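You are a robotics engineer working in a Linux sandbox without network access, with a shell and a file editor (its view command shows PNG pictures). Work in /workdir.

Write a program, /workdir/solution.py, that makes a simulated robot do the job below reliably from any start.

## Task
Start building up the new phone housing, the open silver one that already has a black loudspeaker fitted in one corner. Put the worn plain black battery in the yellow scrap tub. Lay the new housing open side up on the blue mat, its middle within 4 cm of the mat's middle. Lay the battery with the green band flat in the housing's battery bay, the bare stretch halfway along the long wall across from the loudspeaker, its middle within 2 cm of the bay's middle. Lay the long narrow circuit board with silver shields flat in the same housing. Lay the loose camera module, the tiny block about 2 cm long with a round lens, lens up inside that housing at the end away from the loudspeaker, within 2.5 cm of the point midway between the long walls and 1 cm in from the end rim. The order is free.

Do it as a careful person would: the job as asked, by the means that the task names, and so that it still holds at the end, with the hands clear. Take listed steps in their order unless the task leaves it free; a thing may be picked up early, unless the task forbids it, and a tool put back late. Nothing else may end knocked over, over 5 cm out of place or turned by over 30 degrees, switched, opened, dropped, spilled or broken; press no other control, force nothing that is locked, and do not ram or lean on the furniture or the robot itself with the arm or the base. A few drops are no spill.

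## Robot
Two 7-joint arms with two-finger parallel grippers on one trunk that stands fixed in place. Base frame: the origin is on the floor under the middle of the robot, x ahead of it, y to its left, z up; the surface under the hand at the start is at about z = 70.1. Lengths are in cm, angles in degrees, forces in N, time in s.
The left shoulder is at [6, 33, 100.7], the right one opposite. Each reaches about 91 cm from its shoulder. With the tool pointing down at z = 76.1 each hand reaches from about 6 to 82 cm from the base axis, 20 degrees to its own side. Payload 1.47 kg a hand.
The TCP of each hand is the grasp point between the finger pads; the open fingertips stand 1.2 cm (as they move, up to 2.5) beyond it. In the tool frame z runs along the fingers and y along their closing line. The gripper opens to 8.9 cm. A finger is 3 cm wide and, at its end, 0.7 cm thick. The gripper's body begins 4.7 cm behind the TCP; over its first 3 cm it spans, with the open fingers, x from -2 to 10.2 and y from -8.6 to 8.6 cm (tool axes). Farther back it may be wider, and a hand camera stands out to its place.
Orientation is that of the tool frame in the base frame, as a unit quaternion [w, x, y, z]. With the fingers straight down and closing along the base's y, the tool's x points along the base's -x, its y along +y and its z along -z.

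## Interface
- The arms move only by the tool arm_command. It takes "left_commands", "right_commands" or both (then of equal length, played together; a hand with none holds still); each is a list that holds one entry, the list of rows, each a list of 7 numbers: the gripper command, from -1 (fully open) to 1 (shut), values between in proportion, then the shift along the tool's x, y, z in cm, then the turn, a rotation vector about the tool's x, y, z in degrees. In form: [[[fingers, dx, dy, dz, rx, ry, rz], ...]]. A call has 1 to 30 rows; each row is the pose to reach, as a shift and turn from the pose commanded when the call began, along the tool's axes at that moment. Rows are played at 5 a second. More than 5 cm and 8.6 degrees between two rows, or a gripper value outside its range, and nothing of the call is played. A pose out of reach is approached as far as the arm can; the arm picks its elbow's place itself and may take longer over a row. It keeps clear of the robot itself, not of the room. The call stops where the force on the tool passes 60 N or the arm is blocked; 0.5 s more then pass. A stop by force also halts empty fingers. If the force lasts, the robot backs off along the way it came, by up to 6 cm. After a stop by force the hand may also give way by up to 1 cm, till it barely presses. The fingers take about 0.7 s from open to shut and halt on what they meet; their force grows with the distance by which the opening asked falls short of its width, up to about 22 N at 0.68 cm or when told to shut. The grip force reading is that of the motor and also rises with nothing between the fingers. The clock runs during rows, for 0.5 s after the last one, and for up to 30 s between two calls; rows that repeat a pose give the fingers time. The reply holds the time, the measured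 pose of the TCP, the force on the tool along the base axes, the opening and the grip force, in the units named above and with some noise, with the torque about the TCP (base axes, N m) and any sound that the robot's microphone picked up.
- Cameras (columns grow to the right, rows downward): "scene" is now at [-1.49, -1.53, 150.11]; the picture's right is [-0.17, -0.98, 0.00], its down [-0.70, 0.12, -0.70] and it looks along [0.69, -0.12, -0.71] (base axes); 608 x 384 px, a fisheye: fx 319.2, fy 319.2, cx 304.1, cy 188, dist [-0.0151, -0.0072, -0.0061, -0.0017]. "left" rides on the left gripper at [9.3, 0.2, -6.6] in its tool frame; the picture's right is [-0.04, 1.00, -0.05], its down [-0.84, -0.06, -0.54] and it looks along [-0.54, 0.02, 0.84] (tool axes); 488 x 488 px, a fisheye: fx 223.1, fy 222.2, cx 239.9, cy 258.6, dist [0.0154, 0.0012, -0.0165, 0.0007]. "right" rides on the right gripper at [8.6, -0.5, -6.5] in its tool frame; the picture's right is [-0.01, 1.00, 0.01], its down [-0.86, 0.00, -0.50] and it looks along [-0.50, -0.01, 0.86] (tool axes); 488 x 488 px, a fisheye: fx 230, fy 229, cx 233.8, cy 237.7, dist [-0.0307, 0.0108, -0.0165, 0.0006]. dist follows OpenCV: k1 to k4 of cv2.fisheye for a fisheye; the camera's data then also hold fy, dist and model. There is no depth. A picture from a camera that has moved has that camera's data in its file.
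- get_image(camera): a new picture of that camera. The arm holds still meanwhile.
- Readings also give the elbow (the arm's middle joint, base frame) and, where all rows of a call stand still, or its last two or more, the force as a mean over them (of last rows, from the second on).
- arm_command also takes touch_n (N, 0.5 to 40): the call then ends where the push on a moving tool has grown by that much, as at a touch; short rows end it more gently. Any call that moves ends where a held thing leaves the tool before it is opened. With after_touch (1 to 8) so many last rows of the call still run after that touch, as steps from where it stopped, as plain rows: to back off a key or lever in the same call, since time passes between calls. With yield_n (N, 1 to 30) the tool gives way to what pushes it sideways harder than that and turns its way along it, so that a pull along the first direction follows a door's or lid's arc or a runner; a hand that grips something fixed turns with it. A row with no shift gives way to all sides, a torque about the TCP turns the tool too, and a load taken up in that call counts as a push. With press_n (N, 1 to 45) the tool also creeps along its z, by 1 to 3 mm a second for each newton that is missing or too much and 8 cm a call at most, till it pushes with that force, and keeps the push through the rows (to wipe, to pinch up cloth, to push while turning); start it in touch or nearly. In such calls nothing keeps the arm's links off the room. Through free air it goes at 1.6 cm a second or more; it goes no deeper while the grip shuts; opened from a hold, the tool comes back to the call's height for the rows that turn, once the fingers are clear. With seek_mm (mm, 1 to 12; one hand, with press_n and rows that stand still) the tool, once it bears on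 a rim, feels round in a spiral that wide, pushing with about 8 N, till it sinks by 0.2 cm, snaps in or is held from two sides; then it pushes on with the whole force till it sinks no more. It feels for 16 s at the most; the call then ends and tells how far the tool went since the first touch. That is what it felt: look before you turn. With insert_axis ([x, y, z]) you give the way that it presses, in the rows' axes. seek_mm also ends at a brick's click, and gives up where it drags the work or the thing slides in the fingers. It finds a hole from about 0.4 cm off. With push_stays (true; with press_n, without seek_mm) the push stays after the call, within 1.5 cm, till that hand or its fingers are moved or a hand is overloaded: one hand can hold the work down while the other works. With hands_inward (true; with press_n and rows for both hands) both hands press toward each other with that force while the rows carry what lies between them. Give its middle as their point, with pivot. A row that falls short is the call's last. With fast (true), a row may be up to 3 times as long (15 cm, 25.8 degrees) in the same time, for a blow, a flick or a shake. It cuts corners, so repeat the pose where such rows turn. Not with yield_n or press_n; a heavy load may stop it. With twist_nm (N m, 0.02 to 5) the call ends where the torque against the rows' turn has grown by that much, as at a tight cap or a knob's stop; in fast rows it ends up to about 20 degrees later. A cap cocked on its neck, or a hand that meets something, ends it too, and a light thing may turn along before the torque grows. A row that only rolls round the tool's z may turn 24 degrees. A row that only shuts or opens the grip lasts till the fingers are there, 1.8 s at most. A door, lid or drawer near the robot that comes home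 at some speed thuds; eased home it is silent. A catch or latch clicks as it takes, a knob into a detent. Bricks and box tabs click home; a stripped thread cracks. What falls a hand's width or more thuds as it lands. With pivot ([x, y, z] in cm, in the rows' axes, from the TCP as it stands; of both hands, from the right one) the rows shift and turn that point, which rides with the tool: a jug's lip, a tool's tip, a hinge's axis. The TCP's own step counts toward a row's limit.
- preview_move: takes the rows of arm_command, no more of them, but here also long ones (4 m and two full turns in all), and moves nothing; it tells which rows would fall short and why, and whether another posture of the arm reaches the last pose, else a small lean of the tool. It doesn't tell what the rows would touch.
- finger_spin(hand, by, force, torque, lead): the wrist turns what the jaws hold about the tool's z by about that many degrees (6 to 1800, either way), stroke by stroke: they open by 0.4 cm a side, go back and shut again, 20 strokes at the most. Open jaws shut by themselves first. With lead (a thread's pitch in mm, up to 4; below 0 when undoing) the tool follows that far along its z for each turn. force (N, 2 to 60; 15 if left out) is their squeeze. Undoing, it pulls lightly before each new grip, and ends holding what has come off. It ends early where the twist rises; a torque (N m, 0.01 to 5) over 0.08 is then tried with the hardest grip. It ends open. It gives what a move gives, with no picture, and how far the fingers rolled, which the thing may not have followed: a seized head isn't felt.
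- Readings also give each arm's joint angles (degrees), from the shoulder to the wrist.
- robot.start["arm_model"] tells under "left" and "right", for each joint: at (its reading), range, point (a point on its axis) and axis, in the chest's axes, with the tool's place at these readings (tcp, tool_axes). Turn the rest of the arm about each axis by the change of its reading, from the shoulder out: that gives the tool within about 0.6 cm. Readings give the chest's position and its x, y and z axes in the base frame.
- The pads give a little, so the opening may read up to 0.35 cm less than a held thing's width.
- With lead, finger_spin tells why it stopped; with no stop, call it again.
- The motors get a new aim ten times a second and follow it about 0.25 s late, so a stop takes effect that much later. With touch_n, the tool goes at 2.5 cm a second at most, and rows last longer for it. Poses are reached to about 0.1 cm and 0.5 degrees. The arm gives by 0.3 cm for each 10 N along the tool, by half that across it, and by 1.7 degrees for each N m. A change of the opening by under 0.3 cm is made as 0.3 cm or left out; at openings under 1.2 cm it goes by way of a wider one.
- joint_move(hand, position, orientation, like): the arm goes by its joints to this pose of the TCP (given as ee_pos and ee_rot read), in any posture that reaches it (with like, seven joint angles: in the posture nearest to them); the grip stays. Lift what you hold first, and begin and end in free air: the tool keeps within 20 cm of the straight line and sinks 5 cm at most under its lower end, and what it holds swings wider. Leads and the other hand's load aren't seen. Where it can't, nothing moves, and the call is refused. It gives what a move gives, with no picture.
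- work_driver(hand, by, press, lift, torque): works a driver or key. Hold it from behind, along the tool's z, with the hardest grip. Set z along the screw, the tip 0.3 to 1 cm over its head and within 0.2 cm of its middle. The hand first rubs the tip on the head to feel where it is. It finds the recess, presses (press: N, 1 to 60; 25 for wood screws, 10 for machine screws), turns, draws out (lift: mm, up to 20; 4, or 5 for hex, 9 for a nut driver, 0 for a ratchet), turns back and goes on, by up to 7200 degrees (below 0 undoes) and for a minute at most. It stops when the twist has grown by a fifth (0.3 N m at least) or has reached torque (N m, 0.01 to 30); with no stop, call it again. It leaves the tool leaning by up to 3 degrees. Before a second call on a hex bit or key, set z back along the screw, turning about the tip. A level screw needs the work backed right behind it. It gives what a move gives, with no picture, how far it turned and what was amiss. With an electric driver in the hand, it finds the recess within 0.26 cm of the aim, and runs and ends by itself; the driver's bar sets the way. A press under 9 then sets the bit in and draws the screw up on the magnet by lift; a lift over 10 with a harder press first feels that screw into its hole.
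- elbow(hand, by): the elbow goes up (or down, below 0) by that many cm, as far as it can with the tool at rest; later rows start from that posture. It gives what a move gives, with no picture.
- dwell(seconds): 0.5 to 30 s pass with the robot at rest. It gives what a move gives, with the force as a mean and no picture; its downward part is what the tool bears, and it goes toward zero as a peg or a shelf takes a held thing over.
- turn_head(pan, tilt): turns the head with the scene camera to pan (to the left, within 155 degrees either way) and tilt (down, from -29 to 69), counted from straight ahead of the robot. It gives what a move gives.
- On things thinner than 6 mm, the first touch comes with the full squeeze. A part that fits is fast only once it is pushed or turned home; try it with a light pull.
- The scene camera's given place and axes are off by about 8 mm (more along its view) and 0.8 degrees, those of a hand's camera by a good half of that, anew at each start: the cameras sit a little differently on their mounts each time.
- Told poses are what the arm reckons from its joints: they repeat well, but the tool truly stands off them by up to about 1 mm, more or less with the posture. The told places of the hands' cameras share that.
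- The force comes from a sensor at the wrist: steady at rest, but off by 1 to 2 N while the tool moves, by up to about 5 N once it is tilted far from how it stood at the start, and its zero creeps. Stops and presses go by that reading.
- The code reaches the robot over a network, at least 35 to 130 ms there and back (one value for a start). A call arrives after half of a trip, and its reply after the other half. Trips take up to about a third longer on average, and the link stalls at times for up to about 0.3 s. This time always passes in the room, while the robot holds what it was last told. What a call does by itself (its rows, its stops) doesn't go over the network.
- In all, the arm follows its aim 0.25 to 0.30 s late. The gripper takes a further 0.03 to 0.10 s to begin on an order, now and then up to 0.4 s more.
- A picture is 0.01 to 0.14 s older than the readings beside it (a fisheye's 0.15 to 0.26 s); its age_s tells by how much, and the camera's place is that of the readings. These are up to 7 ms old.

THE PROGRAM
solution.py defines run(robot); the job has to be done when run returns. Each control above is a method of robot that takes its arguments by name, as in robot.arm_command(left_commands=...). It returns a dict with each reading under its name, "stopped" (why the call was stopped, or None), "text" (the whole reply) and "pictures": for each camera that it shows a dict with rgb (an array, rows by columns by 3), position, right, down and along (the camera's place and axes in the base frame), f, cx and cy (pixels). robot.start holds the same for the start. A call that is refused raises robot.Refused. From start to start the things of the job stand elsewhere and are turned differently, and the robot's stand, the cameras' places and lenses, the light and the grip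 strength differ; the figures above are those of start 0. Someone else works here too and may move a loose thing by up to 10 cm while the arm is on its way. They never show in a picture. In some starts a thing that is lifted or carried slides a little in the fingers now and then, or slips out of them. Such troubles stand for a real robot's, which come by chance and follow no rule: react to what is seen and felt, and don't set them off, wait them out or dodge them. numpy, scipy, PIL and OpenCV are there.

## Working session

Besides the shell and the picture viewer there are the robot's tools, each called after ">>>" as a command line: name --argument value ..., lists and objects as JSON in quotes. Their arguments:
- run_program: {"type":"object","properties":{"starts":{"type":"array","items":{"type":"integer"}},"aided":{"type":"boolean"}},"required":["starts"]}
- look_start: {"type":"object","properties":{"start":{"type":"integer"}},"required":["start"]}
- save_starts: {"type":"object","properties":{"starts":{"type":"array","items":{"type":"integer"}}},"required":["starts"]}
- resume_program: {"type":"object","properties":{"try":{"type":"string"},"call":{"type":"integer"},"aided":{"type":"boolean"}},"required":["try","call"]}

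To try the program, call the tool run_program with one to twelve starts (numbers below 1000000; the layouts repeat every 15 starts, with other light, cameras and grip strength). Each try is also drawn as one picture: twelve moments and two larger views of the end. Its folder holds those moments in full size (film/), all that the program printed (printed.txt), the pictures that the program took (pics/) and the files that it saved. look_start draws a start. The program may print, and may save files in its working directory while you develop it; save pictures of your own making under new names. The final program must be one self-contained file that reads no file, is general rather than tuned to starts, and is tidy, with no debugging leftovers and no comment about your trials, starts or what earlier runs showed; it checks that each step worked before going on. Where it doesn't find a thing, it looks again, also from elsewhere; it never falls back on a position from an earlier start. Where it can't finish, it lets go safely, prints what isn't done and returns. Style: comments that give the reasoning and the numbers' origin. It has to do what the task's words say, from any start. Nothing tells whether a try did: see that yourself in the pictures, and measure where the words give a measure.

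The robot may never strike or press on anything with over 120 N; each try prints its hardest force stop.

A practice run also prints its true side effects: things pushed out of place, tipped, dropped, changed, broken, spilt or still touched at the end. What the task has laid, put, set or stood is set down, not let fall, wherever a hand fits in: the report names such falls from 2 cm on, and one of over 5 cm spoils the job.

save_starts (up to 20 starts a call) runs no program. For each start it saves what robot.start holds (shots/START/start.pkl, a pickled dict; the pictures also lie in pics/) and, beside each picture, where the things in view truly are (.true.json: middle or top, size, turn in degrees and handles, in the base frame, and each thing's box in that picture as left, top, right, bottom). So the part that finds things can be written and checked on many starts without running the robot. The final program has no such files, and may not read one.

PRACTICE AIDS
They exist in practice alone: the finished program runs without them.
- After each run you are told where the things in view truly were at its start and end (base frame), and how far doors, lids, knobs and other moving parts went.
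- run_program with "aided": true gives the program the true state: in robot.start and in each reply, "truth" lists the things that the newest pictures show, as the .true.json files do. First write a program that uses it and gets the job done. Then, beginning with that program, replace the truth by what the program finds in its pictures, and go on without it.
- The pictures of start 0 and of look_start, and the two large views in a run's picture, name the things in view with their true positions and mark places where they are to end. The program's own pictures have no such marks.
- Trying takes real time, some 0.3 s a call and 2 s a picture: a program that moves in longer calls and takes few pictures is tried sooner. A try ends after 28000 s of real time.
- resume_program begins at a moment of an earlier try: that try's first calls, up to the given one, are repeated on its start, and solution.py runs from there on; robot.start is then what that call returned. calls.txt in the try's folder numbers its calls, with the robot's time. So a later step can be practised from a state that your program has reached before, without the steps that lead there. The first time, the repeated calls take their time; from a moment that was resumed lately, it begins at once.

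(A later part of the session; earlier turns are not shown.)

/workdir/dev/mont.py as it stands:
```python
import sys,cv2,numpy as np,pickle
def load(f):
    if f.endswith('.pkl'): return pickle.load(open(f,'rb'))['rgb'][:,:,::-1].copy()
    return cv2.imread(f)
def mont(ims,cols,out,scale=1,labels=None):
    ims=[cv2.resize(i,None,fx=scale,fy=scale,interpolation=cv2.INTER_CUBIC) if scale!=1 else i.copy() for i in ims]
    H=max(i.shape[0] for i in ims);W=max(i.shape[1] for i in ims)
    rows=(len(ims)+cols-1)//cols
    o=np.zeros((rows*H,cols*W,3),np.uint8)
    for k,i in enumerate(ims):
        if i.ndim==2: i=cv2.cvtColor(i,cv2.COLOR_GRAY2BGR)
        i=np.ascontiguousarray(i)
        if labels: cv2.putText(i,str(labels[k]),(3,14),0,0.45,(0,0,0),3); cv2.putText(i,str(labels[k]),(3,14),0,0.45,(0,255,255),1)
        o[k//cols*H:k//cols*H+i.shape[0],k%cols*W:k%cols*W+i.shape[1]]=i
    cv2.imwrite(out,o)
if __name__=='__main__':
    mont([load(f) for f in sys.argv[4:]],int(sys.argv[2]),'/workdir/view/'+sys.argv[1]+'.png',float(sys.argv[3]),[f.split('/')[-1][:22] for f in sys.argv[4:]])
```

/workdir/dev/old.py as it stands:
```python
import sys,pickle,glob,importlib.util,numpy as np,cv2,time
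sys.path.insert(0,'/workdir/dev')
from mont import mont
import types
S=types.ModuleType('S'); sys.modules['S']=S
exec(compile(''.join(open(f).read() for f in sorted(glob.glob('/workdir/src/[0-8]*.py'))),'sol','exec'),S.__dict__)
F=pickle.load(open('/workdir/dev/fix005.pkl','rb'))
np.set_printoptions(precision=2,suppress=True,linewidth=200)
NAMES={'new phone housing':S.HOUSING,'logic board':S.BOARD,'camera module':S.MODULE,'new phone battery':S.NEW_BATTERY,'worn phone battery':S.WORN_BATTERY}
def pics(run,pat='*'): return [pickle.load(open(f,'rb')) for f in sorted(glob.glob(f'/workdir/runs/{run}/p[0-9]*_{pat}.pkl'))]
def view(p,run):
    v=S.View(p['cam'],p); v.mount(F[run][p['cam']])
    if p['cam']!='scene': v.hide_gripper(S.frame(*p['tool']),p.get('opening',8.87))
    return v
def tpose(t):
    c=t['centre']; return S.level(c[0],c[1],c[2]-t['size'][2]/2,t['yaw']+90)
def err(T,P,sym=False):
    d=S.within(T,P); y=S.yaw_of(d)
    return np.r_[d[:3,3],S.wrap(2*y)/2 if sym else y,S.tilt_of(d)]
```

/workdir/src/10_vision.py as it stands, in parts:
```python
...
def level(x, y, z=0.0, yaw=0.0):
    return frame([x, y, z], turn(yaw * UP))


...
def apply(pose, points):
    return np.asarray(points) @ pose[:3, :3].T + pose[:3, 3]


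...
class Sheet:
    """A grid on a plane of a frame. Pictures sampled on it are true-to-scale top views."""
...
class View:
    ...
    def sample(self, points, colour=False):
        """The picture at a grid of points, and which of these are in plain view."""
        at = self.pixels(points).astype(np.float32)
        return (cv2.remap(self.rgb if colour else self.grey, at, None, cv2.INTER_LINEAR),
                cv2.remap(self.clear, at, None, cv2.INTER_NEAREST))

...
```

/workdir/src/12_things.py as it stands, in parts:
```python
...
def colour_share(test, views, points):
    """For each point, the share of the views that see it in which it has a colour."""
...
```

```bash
    misses = np.linalg.norm(meet(x, weight)[1], axis=2)[shown]
    return mounts(x) if np.median(misses) < 2 * noise else None
E
cat > src/20_arms.py <<'E'


# -------------------------------------------------------------------------------------- arms

class Setback(Exception):
    """Something went wrong that a fresh look and another try may put right."""


WIDEST = 8.9
POINT_DOWN = np.diag([1.0, -1.0, -1.0])
CAMERA = np.array([9.0, 0.0, -6.6])  # roughly, in the tool frame; only for choosing viewpoints


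def aimed(heading, lean=0.0):
    """Fingers down and the camera toward `heading`; `lean` swings the fingertips that way."""
    return turn(heading * UP) @ POINT_DOWN @ turn([0, lean, 0])


def raised(pose, by):
    return level(0, 0, by) @ pose


def tip_height(tool, opening):
    return apply(tool, [[x, 0, fingertip(opening)] for x in (-1.5, 1.5)])[:, 2].min()


def holding(grip, flip, lean):
    """The tool's pose in a part's frame, with the fingertips level with its underside.
    A leaning finger meets a thin part only with its lowest corner, so the more it leans,
    the nearer to the gripping point that corner is put."""
    rotation = aimed(0, lean)
    corner = np.array([-np.interp(lean, [0, 10, 30], [1.5, 0.6, 0.15]), 0, 0])
    tool = frame(corner - rotation @ [-1.5, 0, fingertip(grip.width)], rotation)
    return level(grip.u, grip.v, 0, grip.yaw + flip) @ tool


class Arm:
    def __init__(self, robot, side):
        self.robot, self.side, self.reading = robot, side, robot.start
        self.outward = 1 if side == "left" else -1
        self.shoulder = np.array(robot.start["chest position"]) + [6, 33 * self.outward, 0]
        # Out of the other arm's way and of the head camera's view of the bench.
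        self.rest = frame([32, 38 * self.outward, 103], aimed(0))
        self.asked = self.opening
        self.mount = np.zeros(6)

    @property
    def tool(self):
        w, x, y, z = self.reading[f"{self.side}_ee_rot"]
        return frame(self.reading[f"{self.side}_ee_pos"], Rotation.from_quat([x, y, z, w]).as_matrix())

    @property
    def opening(self):
        return self.reading[f"{self.side}_opening"]

    def radial(self, pose):
        return bearing(place_of(pose) - self.shoulder)

    def coordinates(self, tool):
        """Place, lean (two numbers) and heading. The last joint can't pass the heading at
        which the camera faces the shoulder, so that is where the heading wraps."""
        upright = tool[:3, :3] @ POINT_DOWN
        _, _, z, w = Rotation.from_matrix(upright).as_quat()
        heading = self.radial(tool) + wrap(2 * bearing([w, z]) - self.radial(tool))
        lean = Rotation.from_matrix(turn(-heading * UP) @ upright).as_rotvec(degrees=True)
        return np.r_[place_of(tool), lean[:2], heading]

    def strain(self, tool):
        """How awkward a pose is, infinite if out of reach. The wrist lies 24.7 cm behind the
        TCP and 7.6 cm aside, and at most 65 cm from the shoulder (from the arm's model)."""
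        reach = apply(tool, [0, 0, -24.7]) - self.shoulder
        along = reach @ tool[:3, 2]
        stretch = np.hypot(along, np.linalg.norm(reach - along * tool[:3, 2]) - 7.6)
        twist = abs(wrap(yaw_of(tool) - self.radial(tool)))
        return stretch / 20 + twist / 40 if 22 < stretch < 64 and twist < 150 else np.inf

    def command(self, rows, **options):
        fingers = float(np.clip(1 - 2 * self.asked / WIDEST, -1, 1))
        rows = [[fingers, *map(float, row)] for row in rows]
        self.reading = self.robot.arm_command(**{f"{self.side}_commands": [rows]}, **options)
        return self.reading["stopped"]

    def follow(self, goal, shares, **options):
        """Goes by these shares of the way to `goal`, one a row. Gives why it stopped, if it did."""
        begin, end = self.coordinates(self.tool), self.coordinates(goal)
        path = [frame(c[:3], turn(c[5] * UP) @ turn([c[3], c[4], 0]) @ POINT_DOWN)
                for c in begin + np.outer(shares, end - begin)]
        for first in range(0, len(path), 30):
            steps = [within(self.tool, pose) for pose in path[first:first + 30]]
            stopped = self.command([[*place_of(step), *Rotation.from_matrix(step[:3, :3]).as_rotvec(degrees=True)]
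                                    for step in steps], **options)
            if stopped:
                return stopped
        return None

    def move(self, goal, stride=4.0, **options):
        way = self.coordinates(goal) - self.coordinates(self.tool)
        rows = int(max(np.linalg.norm(way[:3]) / stride, np.linalg.norm(way[3:]) / 7)) + 1
        stopped = self.follow(goal, np.arange(1, rows + 1) / rows, **options)
        if stopped or apart(self.tool, goal) > 1:
            raise Setback(stopped or f"the {self.side} hand fell short")

    def feel(self, goal, beyond=0.0):
        """Goes straight to `goal`, and `beyond` it, or to the first touch; the last 8 mm go
        slowly, as a stop takes effect late. Gives how far short of `goal` it ended."""
        way = place_of(goal) - place_of(self.tool)
        way /= np.linalg.norm(way)
        end = level(*(way * beyond)) @ goal
        slow = np.arange(0, 0.8 + beyond, 0.12) if beyond else [0]
        for _ in range(4):  # 3 N is little over the sensor's noise: a true touch repeats
            begin = place_of(self.tool)
            length = max((place_of(end) - begin) @ way, 0.01)
            to_go = np.r_[slow, np.arange(slow[-1] + 0.4, length, 0.4)][::-1]
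            stopped = self.follow(end, 1 - to_go[to_go < length] / length, touch_n=3)
            short = (place_of(goal) - place_of(self.tool)) @ way
            if not stopped or short < 0.1 or (place_of(self.tool) - begin) @ way < 0.1:
                break
        return short

    def set_opening(self, width):
        self.asked = width
        self.command([[0] * 6] * 3)

    def rise(self, floor):
        """Straight up till the fingertips are at least at the height `floor`."""
        lack = floor - tip_height(self.tool, self.opening)
        if lack > 0.3:
            self.move(raised(self.tool, lack), stride=1.5)

    def unfold(self):
        """Into the posture that all later moves begin from: elbow up, camera outward."""
        x, y, z, w = Rotation.from_matrix(self.rest[:3, :3]).as_quat().tolist()
        self.reading = self.robot.joint_move(hand=self.side, position=place_of(self.rest).tolist(),
                                             orientation=[w, x, y, z], like=[0, -20, 0, 125, 0, 75, 0])

    def draw_back(self):
        """From the start pose toward the own shoulder, without turning the tool."""
        shift = apply(np.linalg.inv(self.tool), [38, 26 * self.outward, 103])
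        rows = min(int(np.linalg.norm(shift) / 3) + 1, 30)
        self.command([[*(shift * row / rows), 0, 0, 0] for row in range(1, rows + 1)])

    def lift_elbow(self):
        """Left to itself the elbow sinks outward, toward whatever stands beside the work."""
        self.reading = self.robot.elbow(hand=self.side, by=20)

    def viewpoint(self, eye, floor, heading=None, lean=12):
        """A tool pose with the camera as near to `eye` as reach and the fingertips allow."""
        eye = np.array(eye, float)
        radial = bearing(eye - self.shoulder)
        for _ in range(40):
            rotation = aimed(radial if heading is None else heading, lean)
            tool = frame(eye - rotation @ CAMERA, rotation)
            tool = raised(tool, max(0, floor - tip_height(tool, WIDEST)))
            if np.isfinite(self.strain(tool)):
                return tool
            too_far = np.linalg.norm(eye - self.shoulder) > 55
            if too_far and lean < 35:
                lean += 4
            else:
                eye += turn(radial * UP) @ [-1.5 if too_far else 1.5, 0, 0]
        raise Setback("no viewpoint is within reach")

    def picture(self):
        self.reading = self.robot.dwell(seconds=0.5)  # pictures are up to 0.26 s old
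        view = View(self.side, self.robot.get_image(camera=self.side)["pictures"][self.side])
        view.mount(self.mount)
        view.hide_gripper(self.tool, self.opening)
        return view
E
cat > src/30_job.py <<'E'


# ---------------------------------------------------------------------------- inside the housing

FLOOR = 0.06       # top of the housing's floor (felt)
WALL = 0.66        # top of its walls (felt)
BAY = (-0.67, 1.25)       # middle of the bare stretch across from the loudspeaker
MODULE_SPOT = (6.9, 0.0)  # midway between the long walls, 1 cm in from the end rim

# Where the parts go (u, v, yaws), sharing out the play evenly. The board's strip runs from the
# loudspeaker along that wall and its head across the end. The module lies crosswise between
# that head and the battery, 1.9 cm from its spot: nearer to it, screw bosses would tilt it.
SLOTS = {MODULE: (5.0, -0.05, (90, -90)), BOARD: (2.25, -1.42, (0,)), NEW_BATTERY: (-1.0, 1.15, (0, 180))}

# What a part must not lie on (u0, u1, v0, v1): four walls, loudspeaker and charging board.
FITTINGS = ((-30, 30, 3.6, 30), (-30, 30, -30, -3.6), (7.45, 30, -30, 30), (-30, -6.4, -30, 30),
            (-7.6, -3.05, -3.6, -1.45))


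def slots(part, housing):
    u, v, yaws = SLOTS[part]
    return [housing @ level(u, v, FLOOR, yaw) for yaw in yaws]


def rectangle(pose, u0, u1, v0, v1):
    return apply(pose, [[u0, v0, 0], [u1, v0, 0], [u1, v1, 0], [u0, v1, 0]])[:, :2].astype(np.float32)


def footprint(part, pose, inset=0.0):
    return [rectangle(pose, p.u0 + inset, p.u1 - inset, p.v0 + inset, p.v1 - inset)
            for p in part.drawing if p.foot == 0]


def overlap(these, those):
    return any(cv2.intersectConvexConvex(a, b)[0] > 1e-3 for a in these for b in those)


def inside(points, pose, length, width):
    local = apply(np.linalg.inv(pose), points)
    return (np.abs(local[..., 0]) < length / 2) & (np.abs(local[..., 1]) < width / 2)


# --------------------------------------------------------------------------------------- job

BENCH_GUESS = 70.1    # as told, give or take about 1 cm; only to begin looking and feeling
MAT_THICKNESS = 0.25  # felt
SURE = {HOUSING: 0.5, BOARD: 0.6, MODULE: 0.7, NEW_BATTERY: 0.75, WORN_BATTERY: 0.75}

# Survey views for the left hand, mirrored for the right: the camera's place from the mat's
# middle, heading and lean. They cover the bench, and their widely differing headings and leans
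# are what shows up a camera's mounting error.
SURVEY = ((0, 15, 28, -10, 25), (24, 12, 27, -10, 35), (10, 8, 22, 55, 5),
          (10, 0, 24, -80, 10), (6, 10, 22, -140, 0), (26, 0, 26, -20, 35))


class Job:
    def __init__(self, robot):
        self.robot = robot
        self.arms = [Arm(robot, "left"), Arm(robot, "right")]
        self.bench = BENCH_GUESS
        self.mat = self.mat_size = self.tub = self.tub_size = None
        self.overview = []     # the survey's views
        self.close = None      # (place, views) of the last close look, till something is touched
        self.seen = {}         # part: where it was last seen or let go
        self.bad_grips = []    # (part, pose, grip) that didn't hold
        self.load = None       # (arm, part, grip, tool in the part's frame, where it was taken)

    # ........................................................................ getting about

    @property
    def clear_height(self):
        """Empty fingers travel over the tub, the tallest thing among the parts."""
        return self.bench + TUB_HEIGHT + 2.2

    def nearest_arm(self, place):
        return min(self.arms, key=lambda arm: np.linalg.norm(place_of(place) - arm.shoulder))

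    def park(self, arm):
        if apart(arm.tool, arm.rest) > 2:
            arm.rise(self.clear_height)
            arm.move(arm.rest)

    def travel(self, arm, tool, opening):
        """Brings an empty hand to a pose, or over it if it lies low."""
        for other in self.arms:
            if other is not arm:
                self.park(other)
        arm.rise(self.clear_height)
        if apart(arm.tool, tool) > 12:
            arm.lift_elbow()
        arm.asked = opening
        arm.move(raised(tool, max(0, self.clear_height - tip_height(tool, opening))))

    # .............................................................................. looking

    def prepare(self):
        for arm in self.arms:
            arm.draw_back()
        for arm in self.arms:
            arm.unfold()
        for pan, tilt in ((0, 52), (20, 58), (-20, 58)):
            self.robot.turn_head(pan=pan, tilt=tilt)
            self.robot.dwell(seconds=0.5)
            scene = View("scene", self.robot.get_image(camera="scene")["pictures"]["scene"])
            found = find_mat([scene], BENCH_GUESS)
            if found:
                break
        else:
            raise Setback("the blue mat isn't to be seen")
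        self.mat, *self.mat_size = found
        self.feel_mat(scene)
        for shift in (0, 4, -4):
            self.survey(shift)
            mounts = calibrate(self.overview, self.mat @ level(9, 0),
                               lambda points: ~self.on_mat(points, -3), self.bench)
            if mounts:
                break
        else:
            raise Setback("the hand cameras' pictures don't agree")
        for arm in self.arms:
            arm.mount = mounts[arm.side]
        self.mat, *self.mat_size = find_mat(self.overview, self.mat[2, 3]) or (self.mat, *self.mat_size)

    def feel_mat(self, scene):
        spot = self.free_places(self.clutter([scene]), 8, 8)[0]
        arm = self.nearest_arm(spot)
        tool = spot @ holding(Grip(0, 0, 0, 2), 0, 0)
        self.travel(arm, raised(tool, 8), 2)
        if arm.feel(raised(tool, 1.5), beyond=3.5) < -3.3:
            raise Setback("the mat isn't to be felt")
        self.mat[2, 3] = tip_height(arm.tool, arm.opening)
        self.bench = self.mat[2, 3] - MAT_THICKNESS

    def survey(self, shift):
        self.overview = []
        for arm in self.arms:
            for x, y, z, heading, lean in SURVEY:
                eye = apply(self.mat, [x + shift, (y + shift) * arm.outward, z])
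                self.travel(arm, arm.viewpoint(eye, self.clear_height, heading * arm.outward, lean), WIDEST)
                self.overview.append(arm.picture())

    def look_down(self, place, height):
        arm = self.nearest_arm(place)
        self.travel(arm, arm.viewpoint(place_of(place) + height * UP, self.clear_height), WIDEST)
        return arm.picture()

    def look_closely(self, place):
        """Two views from 17 cm up and 7 cm apart, which also tell height and tilt."""
        if self.close is None or apart(self.close[0], place) > 6:
            arm = self.nearest_arm(place)
            ahead = turn(arm.radial(place) * UP)[:, 0]
            views = [self.look_down(level(*(2.5 * ahead)) @ place, 17)]
            arm.move(level(*(-7 * ahead)) @ arm.tool)
            self.close = place, views + [arm.picture()]
        return self.close[1]

    def on_mat(self, points, inset=0.0):
        return inside(points, self.mat, *(size - 2 * inset for size in self.mat_size))

    def clutter(self, views):
        """Points on and round the mat that aren't bare mat."""
        points = apply(self.mat, Sheet(self.mat_size[0] + 30, self.mat_size[1] + 30, 0.25).points)
        taken = (colour_share(is_blue, views, points) < 0.5).astype(np.uint8)
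        return points[cv2.morphologyEx(taken, cv2.MORPH_OPEN, np.ones((2, 2), np.uint8)) > 0]

    def free_places(self, clutter, length, width, yaws=(0,), reach=20):
        """Poses on the mat with the least clutter in a box of this size, middlemost first."""
        steps = np.linspace(-reach, reach, 21 if reach > 5 else 5)
        places = [self.mat @ level(x, y, 0, yaw) for x, y in sorted(product(steps, steps), key=np.linalg.norm)
                  for yaw in yaws if np.hypot(x, y) <= reach]
        near = clutter[self.on_mat(clutter, -2)]
        counts = [inside(near, place, length, width).sum() if self.on_mat(place_of(place)) else np.inf
                  for place in places]
        return [place for place, count in zip(places, counts) if count <= min(counts) + 2]

    def candidates(self, part, views, centre, length, width):
        """Poses worth a closer look. A part may lie up to 3 cm up, on the tool case's lid."""
        for height in (3, 0, 1.5) if centre[2, 3] > self.bench + 1.5 else (0, 3, 1.5):
            plane = level(*centre[:2, 3], self.mat[2, 3] + height)
            for score, pose in search(part, views, plane, length, width, 60 if part is MODULE else 4):
                if score > 0.7 * SURE[part] and has_marks(part, views, pose):
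                    yield pose

    def leads(self, part):
        """Places to look for a part: where it was, round that, then all over the bench."""
        everywhere = self.mat @ level(14, -4, 3 * (part is HOUSING)), 66, 84
        if part in self.seen:
            last = self.seen[part]
            yield last
            yield from islice(self.candidates(part, [self.look_down(last, 25)], last, 32, 32), 2)
        else:
            yield from islice(self.candidates(part, self.overview, *everywhere), 3)
        self.survey(3)
        self.close = None
        yield from islice(self.candidates(part, self.overview, *everywhere), 4)

    def measure(self, part, lead):
        """The part's pose from a close look at a place, or None if it isn't near there."""
        views = self.look_closely(lead)
        for guess in self.candidates(part, views, lead, 20, 20):
            score, pose = fit(part, views, guess, LEVEL)
            if part is not MODULE:
                tilted_score, tilted = fit(part, views, pose, FREE)
                if tilt_of(tilted) > (1 if part is HOUSING else 4.5):  # less is lost in the noise
                    score, pose = tilted_score, tilted
            if score > SURE[part] and has_marks(part, views, pose) and pose[2, 3] > self.bench - 0.5:
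                return pose
        return None

    def locate(self, part):
        for lead in self.leads(part):
            pose = self.measure(part, lead)
            if pose is not None and apart(pose, self.close[0]) > 6:
                pose = self.measure(part, pose)
            if pose is not None:
                self.seen[part] = pose
                return pose
        raise Lost(f"{part.name} isn't to be found")

    def locate_tub(self):
        bench = level(*self.mat[:2, 3], self.bench) @ level(15, -10)
        for attempt in range(3):
            if attempt == 2:
                self.survey(3)
            if self.tub is None or attempt:
                views = [self.look_down(self.tub, 25)] if self.tub is not None and attempt == 1 else self.overview
                self.tub = (find_tub(views, bench, 110) or [self.tub])[0]
                self.close = None
            found = self.tub is not None and find_tub(self.look_closely(self.tub), self.tub, 36)
            if found and apart(found[0], self.tub) > 2:  # seen from the side, it looks too wide
                self.tub, self.close = found[0], None
                found = find_tub(self.look_closely(self.tub), self.tub, 36)
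            if found:
                self.tub, *self.tub_size = found
                return
        raise Lost("the yellow tub isn't to be found")

    # .............................................................................. judging

    def lies_right(self, part, pose):
        if part is WORN_BATTERY:
            corners = apply(pose, list(product((-5, 5), (-2.1, 2.1), (0,))))
            return inside(corners, self.tub, *self.tub_size).all() and corners[:, 2].max() < self.bench + 3
        if part is HOUSING:  # 4 cm are allowed; 1 cm is kept for the error of the mat's middle
            return apart(pose, self.mat) < 3 and tilt_of(pose) < 3 and pose[2, 3] < self.mat[2, 3] + 0.4
        housing = self.seen[HOUSING]
        local = within(housing, pose)
        taken = [rectangle(np.eye(4), *fitting) for fitting in FITTINGS]
        for other in SLOTS:
            if other is not part:  # where it lies if it is in already, else where it is to go
                place = self.seen[other] if self.in_housing(other) else slots(other, housing)[0]
                taken += footprint(other, within(housing, place))
        if overlap(footprint(part, local, inset=0.08), taken) or tilt_of(local) > 7 or local[2, 3] > 0.45:
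            return False
        if part is MODULE:  # 2.5 cm and 2 cm are allowed, less a margin for measuring
            return apart(local, level(*MODULE_SPOT)) < 2.3
        return part is BOARD or apart(local, level(*BAY)) < 1.7

    def in_housing(self, part):
        return part in self.seen and inside(place_of(self.seen[part]), self.seen[HOUSING],
                                            HOUSING.length, HOUSING.width)

    # ............................................................................. handling

    def plan(self, part, pose, goals, grips):
        """The easiest (arm, grip, tool in the part's frame, goal) that reaches both ends.
        Leaning the hand gains up to 12 cm of reach, but holds a thin part by less of the pads."""
        bad = [grip for thing, where, grip in self.bad_grips if thing is part and apart(where, pose) < 0.7]
        best, least = None, np.inf
        for (rank, grip), flip, lean, arm in product(enumerate(grips), (0, 180), (0, *range(10, 41, 5)), self.arms):
            hold = holding(grip, flip, lean)
            effort = 12 * rank + lean + max(arm.strain(raised(pose @ hold, up)) for up in (0, 7))
            if grip not in bad and effort < least:
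                for goal in goals:
                    total = effort + max(arm.strain(raised(goal @ hold, up)) for up in (0, 7)) + apart(goal, goals[0])
                    if total < least:
                        best, least = (arm, grip, hold, goal), total
        return best

    def pick(self, arm, part, pose, grip, hold):
        """The parts are 2 to 7 mm thick, so the open fingers first touch what the part lies on."""
        wide = min(grip.width + (0.8 if part is BOARD else 1.1), WIDEST)
        growth = fingertip(grip.width) - fingertip(wide)  # the tips come forward as they close
        down = pose @ hold @ level(0, 0, growth)
        above = level(*(2 * pose[:3, 2])) @ down
        self.travel(arm, above, wide)
        self.close = None
        blocked = arm.feel(above) > 0.3
        if not blocked:
            score, now = fit(part, [arm.picture()], pose, LYING)
            if score < 0.6 * SURE[part] or apart(now, pose) > 0.5:
                raise Setback(f"{part.name} is no longer where it was seen")
        self.bad_grips.append((part, pose, grip))
        if blocked or arm.feel(down, beyond=0.35) > part.height + 0.1:
            raise Setback(f"a finger met something beside {part.name}")
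        arm.move(raised(arm.tool @ level(0, 0, -growth), 0.02))
        arm.set_opening(max(grip.width - 0.8, 0))  # 0.7 cm short gives the full squeeze
        if abs(arm.opening - grip.width) > 0.3:
            arm.set_opening(wide)
            raise Setback(f"the fingers didn't close on {part.name}")
        self.bad_grips.pop()
        self.load = arm, part, grip, hold, pose

    def check_load(self):
        arm, part, grip, hold, _ = self.load
        now = arm.tool @ np.linalg.inv(hold)
        self.seen[part] = level(*now[:2, 3], self.mat[2, 3], yaw_of(now))
        if arm.opening < grip.width - 0.4:
            self.load = None
            raise Setback(f"{part.name} slipped out of the fingers")

    def carry(self, goal, height):
        """Takes the load over `goal` with its underside at `height`."""
        arm, _, _, hold, _ = self.load
        try:
            for pose, stride in ((arm.tool @ np.linalg.inv(hold), 1.0), (goal, 2.0)):
                arm.move(raised(pose, height - pose[2, 3]) @ hold, stride)
        finally:
            self.check_load()

    def look_at_load(self, view):
        """Allows for the load having slid along the pads or swung between them."""
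        arm, part, grip, hold, origin = self.load
        if part is MODULE:  # the fingers hide it; it has the most play, and is checked once laid
            return
        expected = arm.tool @ np.linalg.inv(hold)
        along, across = turn(grip.yaw * UP).T[:2]
        pivot = np.array([grip.u, grip.v, part.height / 2])
        freedom = np.array([[*along, 0, 0, 0], [*np.cross(pivot, across), *across]])
        starts = [expected @ frame(pivot + slid * along, turn(swung * across)) @ level(*-pivot)
                  for slid, swung in product((0, -0.6, 0.6, -1.2, 1.2), (0, -8, 8))]
        score, pose = max((fit(part, [view], start, freedom) for start in starts), key=lambda found: found[0])
        change = within(expected, pose)
        if score > 0.7 * SURE[part] and (apart(pose, expected) > 0.2 or tilt_of(change) > 2.5):
            self.load = arm, part, grip, within(pose, arm.tool), origin

    def still_there(self, part, view):
        """Whether the tub or the housing under the load is where it was measured."""
        arm, _, _, hold, _ = self.load
        if part is WORN_BATTERY:
            shown = (view.clear > 0) & ~silhouette(view, arm.tool @ np.linalg.inv(hold), 10.6, 4.8, 0.4)
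            expected = silhouette(view, self.tub, *self.tub_size, TUB_HEIGHT) & shown
            floor = silhouette(view, self.tub, *self.tub_size, 0)  # glare can bleach it
            near = silhouette(view, self.tub, *np.add(self.tub_size, 4), TUB_HEIGHT)
            yellow = is_yellow(view.rgb) & shown & near
            return (yellow & expected & ~floor).sum() > 0.55 * ((yellow | expected) & ~floor).sum()
        score, now = fit(HOUSING, [view], self.seen[HOUSING], LYING)
        return score > 0.25 and apart(now, self.seen[HOUSING]) < 0.4

    def lower(self, goal, gap, beyond=0.3):
        """Lowers the load till it or a finger bears, and lets go if that is within `gap` of `goal`."""
        arm, part, grip, hold, _ = self.load
        short = arm.feel(goal @ hold, beyond)
        self.check_load()
        if short > gap:
            raise Setback(f"something is in the way of {part.name}")
        arm.move(raised(arm.tool, 0.04))  # so that the opening fingers drag nothing along
        arm.set_opening(grip.width + 0.5)
        self.load = None
        arm.rise(self.clear_height)

    def put_back(self):
        """Lays a load that can't be delivered where it was taken: that place is known to be free."""
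        arm, _, _, hold, origin = self.load
        now = (arm.tool @ np.linalg.inv(hold))[2, 3]
        over_tub = self.tub is not None and apart(arm.tool, self.tub) < 12
        self.carry(origin, max(now + 0.5, origin[2, 3] + 0.8, self.bench + (TUB_HEIGHT + 0.9 if over_tub else 3.7)))
        self.lower(origin, np.inf)

    def deliver(self, part, goal, height):
        """The last stretch: over the goal, a look at the load and at what is under it, and down."""
        arm = self.load[0]
        self.carry(goal, height)
        hover = raised(goal, 1.1 if part is not WORN_BATTERY else height - goal[2, 3])
        if height > hover[2, 3] + 0.3:
            arm.feel(hover @ self.load[3])
        self.check_load()
        view = arm.picture()
        self.look_at_load(view)
        if part is not HOUSING and not self.still_there(part, view):
            raise Setback(f"the place for {part.name} has moved")
        self.carry(hover, hover[2, 3])
        if part is WORN_BATTERY:
            # The knuckles, 4 cm up the fingers, would jam in the rim if they went to the floor.
            self.lower(raised(goal, 1.0), 0.8, beyond=0)
        else:
            # Beside a wall there is no room for a finger: it comes to rest on the wall's top.
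            self.lower(goal, WALL + 0.4)

    def slide(self, part, pose, goal):
        """Moves a part without lifting it, by pressing lightly on its top."""
        middle = part.grips[0]
        plan = self.plan(part, pose, [goal], [Grip(middle.u, middle.v, yaw, 0) for yaw in (0, 45, 90, 135)])
        if plan is None:
            raise Lost(f"{part.name} is out of reach")
        arm, _, hold, _ = plan
        top = raised(level(*place_of(pose), yaw_of(pose)), part.height)
        self.travel(arm, top @ hold, 0)
        self.close = None
        if abs(arm.feel(top @ hold, beyond=0.6)) > 0.5:
            raise Setback(f"the top of {part.name} isn't where it was seen")
        end = goal @ hold
        arm.move(raised(end, arm.tool[2, 3] - end[2, 3]), stride=0.15, press_n=3)
        self.seen[part] = goal
        arm.rise(self.clear_height)

    def bring(self, part, pose):
        """One move of a part toward its place: straight there if it can be, else by way of the mat."""
        clutter = self.mat_clutter(part, pose) if part in (HOUSING, MODULE) else None
        if part is WORN_BATTERY:
            goals = [self.tub @ level(0, 0, 0.15, yaw) for yaw in (0, 180)]
        elif part is HOUSING:  # along the mat, both hands reach it whichever way a part points
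            goals = self.free_places(clutter, 17, 11, (90, 75, 105), reach=2)
        else:
            goals = slots(part, self.seen[HOUSING])
            nearest = min(goals, key=lambda goal: abs(yaw_of(within(goal, pose))))
            if part is not MODULE and apart(pose, nearest) < 1.2 and abs(yaw_of(within(nearest, pose))) < 12:
                return self.slide(part, pose, nearest)
        # Carried low, a part that slips comes to no harm: just over the 3 cm of the tool case
        # and the small pots, over the tub's rim only where it has to, and lower over bare mat.
        height = max(self.bench + 3.7, pose[2, 3] + 0.8)
        direct = self.plan(part, pose, goals, part.grips[:3])
        if direct:
            *taking, goal = direct
            way = place_of(goal) - place_of(pose)
            lane = level(*(place_of(pose) + way / 2), bearing(way)), np.linalg.norm(way) + 2, 5
            if part is WORN_BATTERY:
                height = self.bench + TUB_HEIGHT + 0.9
            elif part is MODULE and np.sum(inside(clutter, *lane) & ~inside(clutter, self.seen[HOUSING], 17.5, 9.5)) < 8:
                height = self.mat[2, 3] + FLOOR + 1.1
            self.pick(taking[0], part, pose, *taking[1:])
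            return self.deliver(part, goal, height)
        places = self.free_places(self.mat_clutter(part, pose), part.length + 2, part.width + 5, (0, 90, 180, 270))
        staged = self.plan(part, pose, places[:60], part.grips)
        if staged:
            *taking, goal = staged
            self.pick(taking[0], part, pose, *taking[1:])
            self.carry(goal, height)
            return self.lower(goal, 1.0)
        arm = self.nearest_arm(pose)
        return self.slide(part, pose, level(*(turn(arm.radial(pose) * UP) @ [-3.5, 0, 0])) @ pose)

    def mat_clutter(self, part, pose):
        clutter = self.clutter([self.look_down(self.mat, 30)])
        return clutter[~inside(clutter, pose, part.length + 1.5, part.width + 1.5)]

    # ............................................................................ the whole

    def settle(self, part):
        """Moves a part till it is seen lying right. Gives whether it had to be touched."""
        for attempt in range(10):
            try:
                if part is WORN_BATTERY:
                    self.locate_tub()
                elif part is not HOUSING and not self.lies_right(HOUSING, self.locate(HOUSING)):
                    self.settle(HOUSING)
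                pose = self.locate(part)
                if self.lies_right(part, pose):
                    return attempt > 0
                self.bring(part, pose)
            except (Setback, self.robot.Refused) as setback:
                print(f"Trying again: {setback}")
                self.close = None
                self.free_hands()
        raise Lost(f"{part.name} wouldn't come to lie right")

    def free_hands(self):
        try:
            if self.load:
                self.put_back()
        except (Setback, self.robot.Refused):
            if self.load:  # it can't go back either: set it down where it is
                self.lower(self.seen[self.load[1]], np.inf, beyond=0.6)


class Lost(Exception):
    """A step can't be done."""


STEPS = {WORN_BATTERY: "putting the worn battery in the scrap tub",
         HOUSING: "laying the new housing on the mat",
         MODULE: "laying the camera module in the housing",
         BOARD: "laying the circuit board in the housing",
         NEW_BATTERY: "laying the new battery in its bay"}


def run(robot):
    job = Job(robot)
    undone = dict.fromkeys(STEPS, "not begun")
    try:
        job.prepare()
        # A step can disturb an earlier one, so all are gone through till none needs a move.
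        for _ in range(3):
            touched = False
            for part in STEPS:
                try:
                    touched |= job.settle(part)
                    undone.pop(part, None)
                except Lost as why:
                    undone[part] = why
            if not touched:
                break
    except (Setback, robot.Refused) as why:
        print(f"Stopping: {why}")
    finally:
        with suppress(Setback, robot.Refused):
            job.free_hands()
        for arm in job.arms:
            with suppress(Setback, robot.Refused):
                job.park(arm)
    for part, why in undone.items():
        print(f"Not done: {STEPS[part]} ({why})")
    if not undone:
        print("Done: all five parts were seen in their places.")
E
sed -i 's/^from dataclasses import dataclass/from contextlib import suppress\nfrom dataclasses import dataclass/; s/^from itertools import product/from itertools import islice, product/' src/10_vision.py
cat > src/90_dev.py <<'E'


# ======== dev recorder ========
import pickle as _pk, time as _tm, traceback as _tb
_LOG=open('log.txt','w'); _T={}; _S={'n':0,'calls':0,'t':0,'last':None}
np.set_printoptions(precision=2,suppress=True,linewidth=220)
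_NM={HOUSING:'new phone housing',BOARD:'logic board',MODULE:'camera module',NEW_BATTERY:'new phone battery',WORN_BATTERY:'worn phone battery'}
def _f(x):
    if isinstance(x,np.ndarray) and x.shape==(4,4): return '<%.2f %.2f %.2f y%.1f t%.1f>'%(*x[:3,3],yaw_of(x),min(tilt_of(x),180-tilt_of(x)))
    if isinstance(x,np.ndarray): return str(x) if x.size<14 else f'arr{x.shape}'
    if isinstance(x,(float,np.floating)): return '%.2f'%x
    if isinstance(x,Part): return x.name[4:]
    if isinstance(x,Grip): return f'G({x.u},{x.v},{x.yaw},{x.width})'
    if isinstance(x,Arm): return x.side
    if isinstance(x,View): return f'v{getattr(x,"n","?")}'
    if isinstance(x,Job): return ''
    if isinstance(x,dict): return '{'+' '.join(f'{_f(k)}:{_f(v)}' for k,v in x.items())+'}'
    if isinstance(x,(list,tuple)): return '['+' '.join(_f(y) for y in x[:5])+(' ..' if len(x)>5 else '')+']'
    if callable(x): return 'fn'
    return str(x)
def _log(*a): print('%3d %5.1f'%(_S['calls'],_S['t']),*map(_f,a),file=_LOG,flush=True)
def _tp(name):
    t=_T.get(name)
    if t and 'centre' in t: return level(t['centre'][0],t['centre'][1],t['centre'][2]-t['size'][2]/2,t['yaw']+90)
def _err(part,P):
    T=_tp(_NM.get(part))
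    if T is None or P is None: return ''
    d=within(T,P); return 'ERR %s yaw %.1f truetilt %s'%(d[:3,3],wrap(2*yaw_of(d))/2,_T[_NM[part]].get('tilt'))
class _Proxy:
    def __init__(s,r): s._r=r; s.start=r.start; s.Refused=r.Refused; _S['last']=r.start
    def __getattr__(s,k):
        fn=getattr(s._r,k)
        def call(**kw):
            try: r=fn(**kw)
            except s._r.Refused as e: _log('REFUSED',k,str(e)); raise
            _S['calls']+=1
            for t in r.get('truth') or []: _T[t['name']]=t
            if 'left_ee_pos' in r: _S['last']=r; _S['t']=r['t']
            ex=[l for l in r['text'].split('\n') if l and not l.startswith(('left_','right_','chest','head','t:','taken')) and 'allow' not in l and 'as much as was asked' not in l]
            if k=='get_image':
                c=kw['camera']; p=dict(r['pictures'][c]); p['cam']=c; p['truth']=dict(_T); L=_S['last']
                if c!='scene':
                    w,x,y,z=L[c+'_ee_rot']; p['tool']=(np.array(L[c+'_ee_pos']),Rotation.from_quat([x,y,z,w]).as_matrix()); p['opening']=L[c+'_opening']
                p['rgb']=cv2.imencode('.png',np.ascontiguousarray(p['rgb']))[1]
                _pk.dump(p,open(f'p{_S["n"]:03d}_{c}.pkl','wb')); _S['n']+=1
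            elif k!='dwell':
                h=kw.get('hand') or ('left' if 'left_commands' in kw else 'right')
                _log('      .',k[:5],h[0],np.array(r[h+'_ee_pos']),'o',r[h+'_opening'],'F',np.array(r[h+'_ft_force']),'el',np.array(r[h+'_elbow']).round(),'J',np.array(r[h+'_joint angles']).round().astype(int))
            if ex: _log('   !',' | '.join(ex)[:200])
            return r
        return call
def _wrap(owner,name,pre=False):
    fn=owner[name] if isinstance(owner,dict) else getattr(owner,name,None)
    if fn is None: return
    def w(*a,**k):
        if pre: _log('>',name,*a,*k.values())
        t=_tm.process_time(); r=fn(*a,**k)
        if name=='picture': r.n=_S['n']-1; return r
        if name=='calibrate' and r: _pk.dump(r,open('mounts.pkl','wb'))
        if name=='fit':
            if len(a[3])==2: _S.setdefault('inhand',[]).append(r); return r
            _log('   fit',a[0],a[1],len(a[3]),'->',r,'moved %.2f'%apart(a[2],r[1]),_err(a[0],r[1])); return r
        if name=='look_at_load':
            if _S.get('inhand'):
                b=max(_S.pop('inhand'),key=lambda x:x[0]); _log('   inhand',a[1],b[0],'change',within(_S['exp'],b[1]),_err(_S['part'],b[1]),'| nominal',_err(_S['part'],_S['exp']))
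            return r
        if name=='lies_right' and a[1] in SLOTS:
            H,P=_tp(_NM[HOUSING]),_tp(_NM[a[1]])
            _log('= lies_right',a[1],r,'local',within(a[0].seen[HOUSING],a[2]),'true',within(H,P) if H is not None and P is not None else '',_T.get(_NM[a[1]],{}).get('tilt')); return r
        if not pre: _log('=',name,*a,'->',r,'(%.1fs)'%(_tm.process_time()-t),_err(a[1],r) if name=='locate' else '')
        return r
    def w2(job,*a,**k):
        l=job.load; l=l if isinstance(l,tuple) else (l.arm,l.part,l.grip,l.hold)
        _S['exp']=l[0].tool@np.linalg.inv(l[3]); _S['part']=l[1]; return w(job,*a,**k)
    if isinstance(owner,dict): owner[name]=w
    else: setattr(owner,name,w2 if name=='look_at_load' else w)
for _n in ('fit','calibrate','find_mat','find_tub'): _wrap(globals(),_n)
for _n in ('locate','lies_right','plan','still_there','look_at_load'): _wrap(Job,_n)
for _n in ('settle','pick','carry','lower','slide','put_back','survey','roll'): _wrap(Job,_n,True)
for _n in ('feel','picture'): _wrap(Arm,_n)
_run=run
def run(robot):
    import builtins
    def pr(*a,**k):
        builtins.print(*a,**k)
        if 'file' not in k: _log('PRINT',*a)
    globals()['print']=pr
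    try: globals().get('_test',_run)(_Proxy(robot))
    except Exception: _log(_tb.format_exc()); raise
    _log('END pics',_S['n'],'cpu',_tm.process_time(),{k:_T[k] for k in ('blue silicone mat','scrap tub') if k in _T})
E
cat > dev/build.sh <<'E'
#!/bin/bash
# build.sh [dev [extra.py]]
cd /workdir; cat src/[0-8]*.py > solution.py
if [ "$1" = dev ]; then cat src/90_dev.py $2 >> solution.py; fi
python3 -m py_compile solution.py && wc -l solution.py
E
chmod +x dev/build.sh; dev/build.sh dev; python3 - <<'E'
import pickle
s=pickle.load(open('/workdir/shots/0/start.pkl','rb')); print([k for k in s]); print(list(s['pictures']['left']))
E
cd dev; cat > t4.py <<'E'
from old import *
for s in range(8):
    run=f'005_start{s}'; ps=pics(run,'cal'); V=[view(p,run) for p in ps]; T=pics(run,'scrap_tub')[-1]['truth']
    M=T['blue silicone mat']; z=M['foot_top_z'][0]
    m=S.find_mat([view(pics(run,'scene_')[0],run)],70.1); m2=S.find_mat(V,z+.25)
    print(s,'mat',m[0][:2,3]-M['centre'][:2],m2[0][:2,3]-M['centre'][:2],'%.1f'%(S.yaw_of(m2[0])-M['yaw']-90),np.array(m[1:]),np.array(m2[1:]))
    tb=S.find_tub(V,S.level(m2[0][0,3]+15,m2[0][1,3]-10,z),110); t=T['yellow scrap tub']
    tb2=S.find_tub([view(p,run) for p in pics(run,'scrap_tub')],S.level(*t['centre'][:2],z),36)
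    print('   tub',*[b and (err(tpose(t),b[0],True)[[0,1,3]],np.array(b[1:])) for b in (tb,tb2)],t['size'])
    for n,part in NAMES.items():
        if not S.has_marks(part,V,tpose(ps[0]['truth'][n])): print('   no marks',n)
    if s<3:
        for v in V: v.mount(np.zeros(6))
        t=time.time(); mt=S.level(*m[0][:2,3],z+.25,S.yaw_of(m[0])); r=S.calibrate(V,mt@S.level(9,0),lambda P:~S.inside(P,mt,36,51),z); print('   ',r['left']-F[run]['left'],r['right']-F[run]['right'],time.time()-t)
E
python3 t4.py
```

```text
1320 solution.py
['stopped', 'text', 't', 'left_ee_pos', 'left_ee_rot', 'left_ft_force', 'left_moment', 'left_opening', 'left_grip_force', 'left_joint angles', 'left_elbow', 'right_ee_pos', 'right_ee_rot', 'right_ft_force', 'right_moment', 'right_opening', 'right_grip_force', 'right_joint angles', 'right_elbow', 'chest position', 'chest axes', 'head pan, tilt', 'pictures', 'arm_model']
['position', 'right', 'down', 'along', 'f', 'cx', 'cy', 'fy', 'dist', 'model', 'age_s', 'rgb']
0 mat [ 0.61 -0.03] [-0.32 -0.01] -0.3 [31.   45.93] [30.66 45.81]
   tub None (array([-0.07, -0.12,  0.04]), array([13.13,  8.09])) [8.2, 13.1, 4.8]
    [ 0.01 -0.01 -0.01 -0.03 -0.    0.  ] [-0.    0.02  0.01  0.03 -0.01  0.01] 6.16956639289856
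1 mat [ 3.   -0.66] [-0.32  0.01] -0.3 [30.84 45.96] [30.77 45.78]
   tub (array([  1.75,   3.48, -27.38]), array([16.05, 10.69])) (array([-0.06,  0.08,  0.44]), array([14.2 ,  8.17])) [8.4, 14.5, 4.3]
    [-0.01 -0.05  0.1  -0.02  0.01  0.  ] [ 0.01 -0.05  0.09 -0.03  0.01 -0.01] 6.919742107391357
2 mat [-0.12  0.81] [-0.32 -0.03] 0.2 [30.84 46.48] [30.87 45.88]
   tub (array([ 0.34, -1.48, -1.2 ]), array([13.07, 10.28])) (array([ 0.08, -0.2 ,  0.63]), array([12.93,  8.01])) [8.2, 13.3, 4.2]
    [-0.02 -0.04  0.14 -0.01 -0.    0.02] [ 0.01 -0.05  0.12 -0.04 -0.    0.01] 6.92699122428894
3 mat [3.06 0.32] [-0.27 -0.02] -0.3 [31.   46.04] [30.8  45.75]
   tub (array([1.59, 0.39, 3.57]), array([16.07,  8.36])) (array([-0.07,  0.16,  0.78]), array([13.87,  7.94])) [8.0, 14.0, 4.3]
4 mat [1.84 0.83] [-0.13 -0.03] 0.1 [30.97 46.32] [30.6  45.72]
   tub (array([ 1.13, -1.14, -0.31]), array([15.1,  9.2])) None [7.9, 13.2, 4.3]
5 mat [ 0.16 -0.78] [-0.25  0.01] 0.6 [30.62 45.76] [30.6 45.6]
   tub None None [8.8, 14.2, 4.2]
6 mat [-1.18  0.98] [-0.12 -0.08] -0.5 [29.51 44.19] [30.62 45.74]
   tub (array([ 0.87, -0.55, -0.96]), array([15.85, 10.12])) (array([-0.06,  0.06, -0.34]), array([13.99,  8.91])) [8.9, 13.8, 4.8]
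7 mat [0.92 0.57] [-0.2  -0.05] -1.0 [30.75 45.75] [30.5 46. ]
   tub (array([1.56, 1.05, 5.04]), array([15.47,  9.87])) (array([-0.02,  0.12,  0.46]), array([12.82,  7.81])) [7.9, 13.1, 4.4]
```

```bash
cd /workdir/dev; wc -l ../src/*; cat > t5.py <<'E'
from old import *
out=[]
for s in (0,1,4,5):
    run=f'005_start{s}'; T=pics(run,'scrap_tub')[-1]['truth']; t=T['yellow scrap tub']; z=T['blue silicone mat']['foot_top_z'][0]
    sh=S.Sheet(36,36,.12,4.5); P=S.apply(S.level(*t['centre'][:2],z),sh.points)
    V=[view(p,run) for p in pics(run,'scrap_tub')]
    for v in V: out.append(v.sample(P,True)[0][...,::-1].astype(np.uint8))
    out.append((255*S.colour_share(S.is_yellow,V,P)).astype(np.uint8))
    out.append((255*S.colour_share(S.is_yellow,[view(p,run) for p in pics(run,'cal')],P)).astype(np.uint8))
    v=view(pics(run,'scene_')[0],run); out.append(v.sample(P,True)[0][...,::-1].astype(np.uint8)); out.append((255*S.colour_share(S.is_yellow,[v],P)).astype(np.uint8))
mont(out,6,'../view/a.png')
E
python3 t5.py
```

```text
  350 ../src/10_vision.py
  198 ../src/12_things.py
  168 ../src/20_arms.py
  514 ../src/30_job.py
   90 ../src/90_dev.py
 1320 total
```

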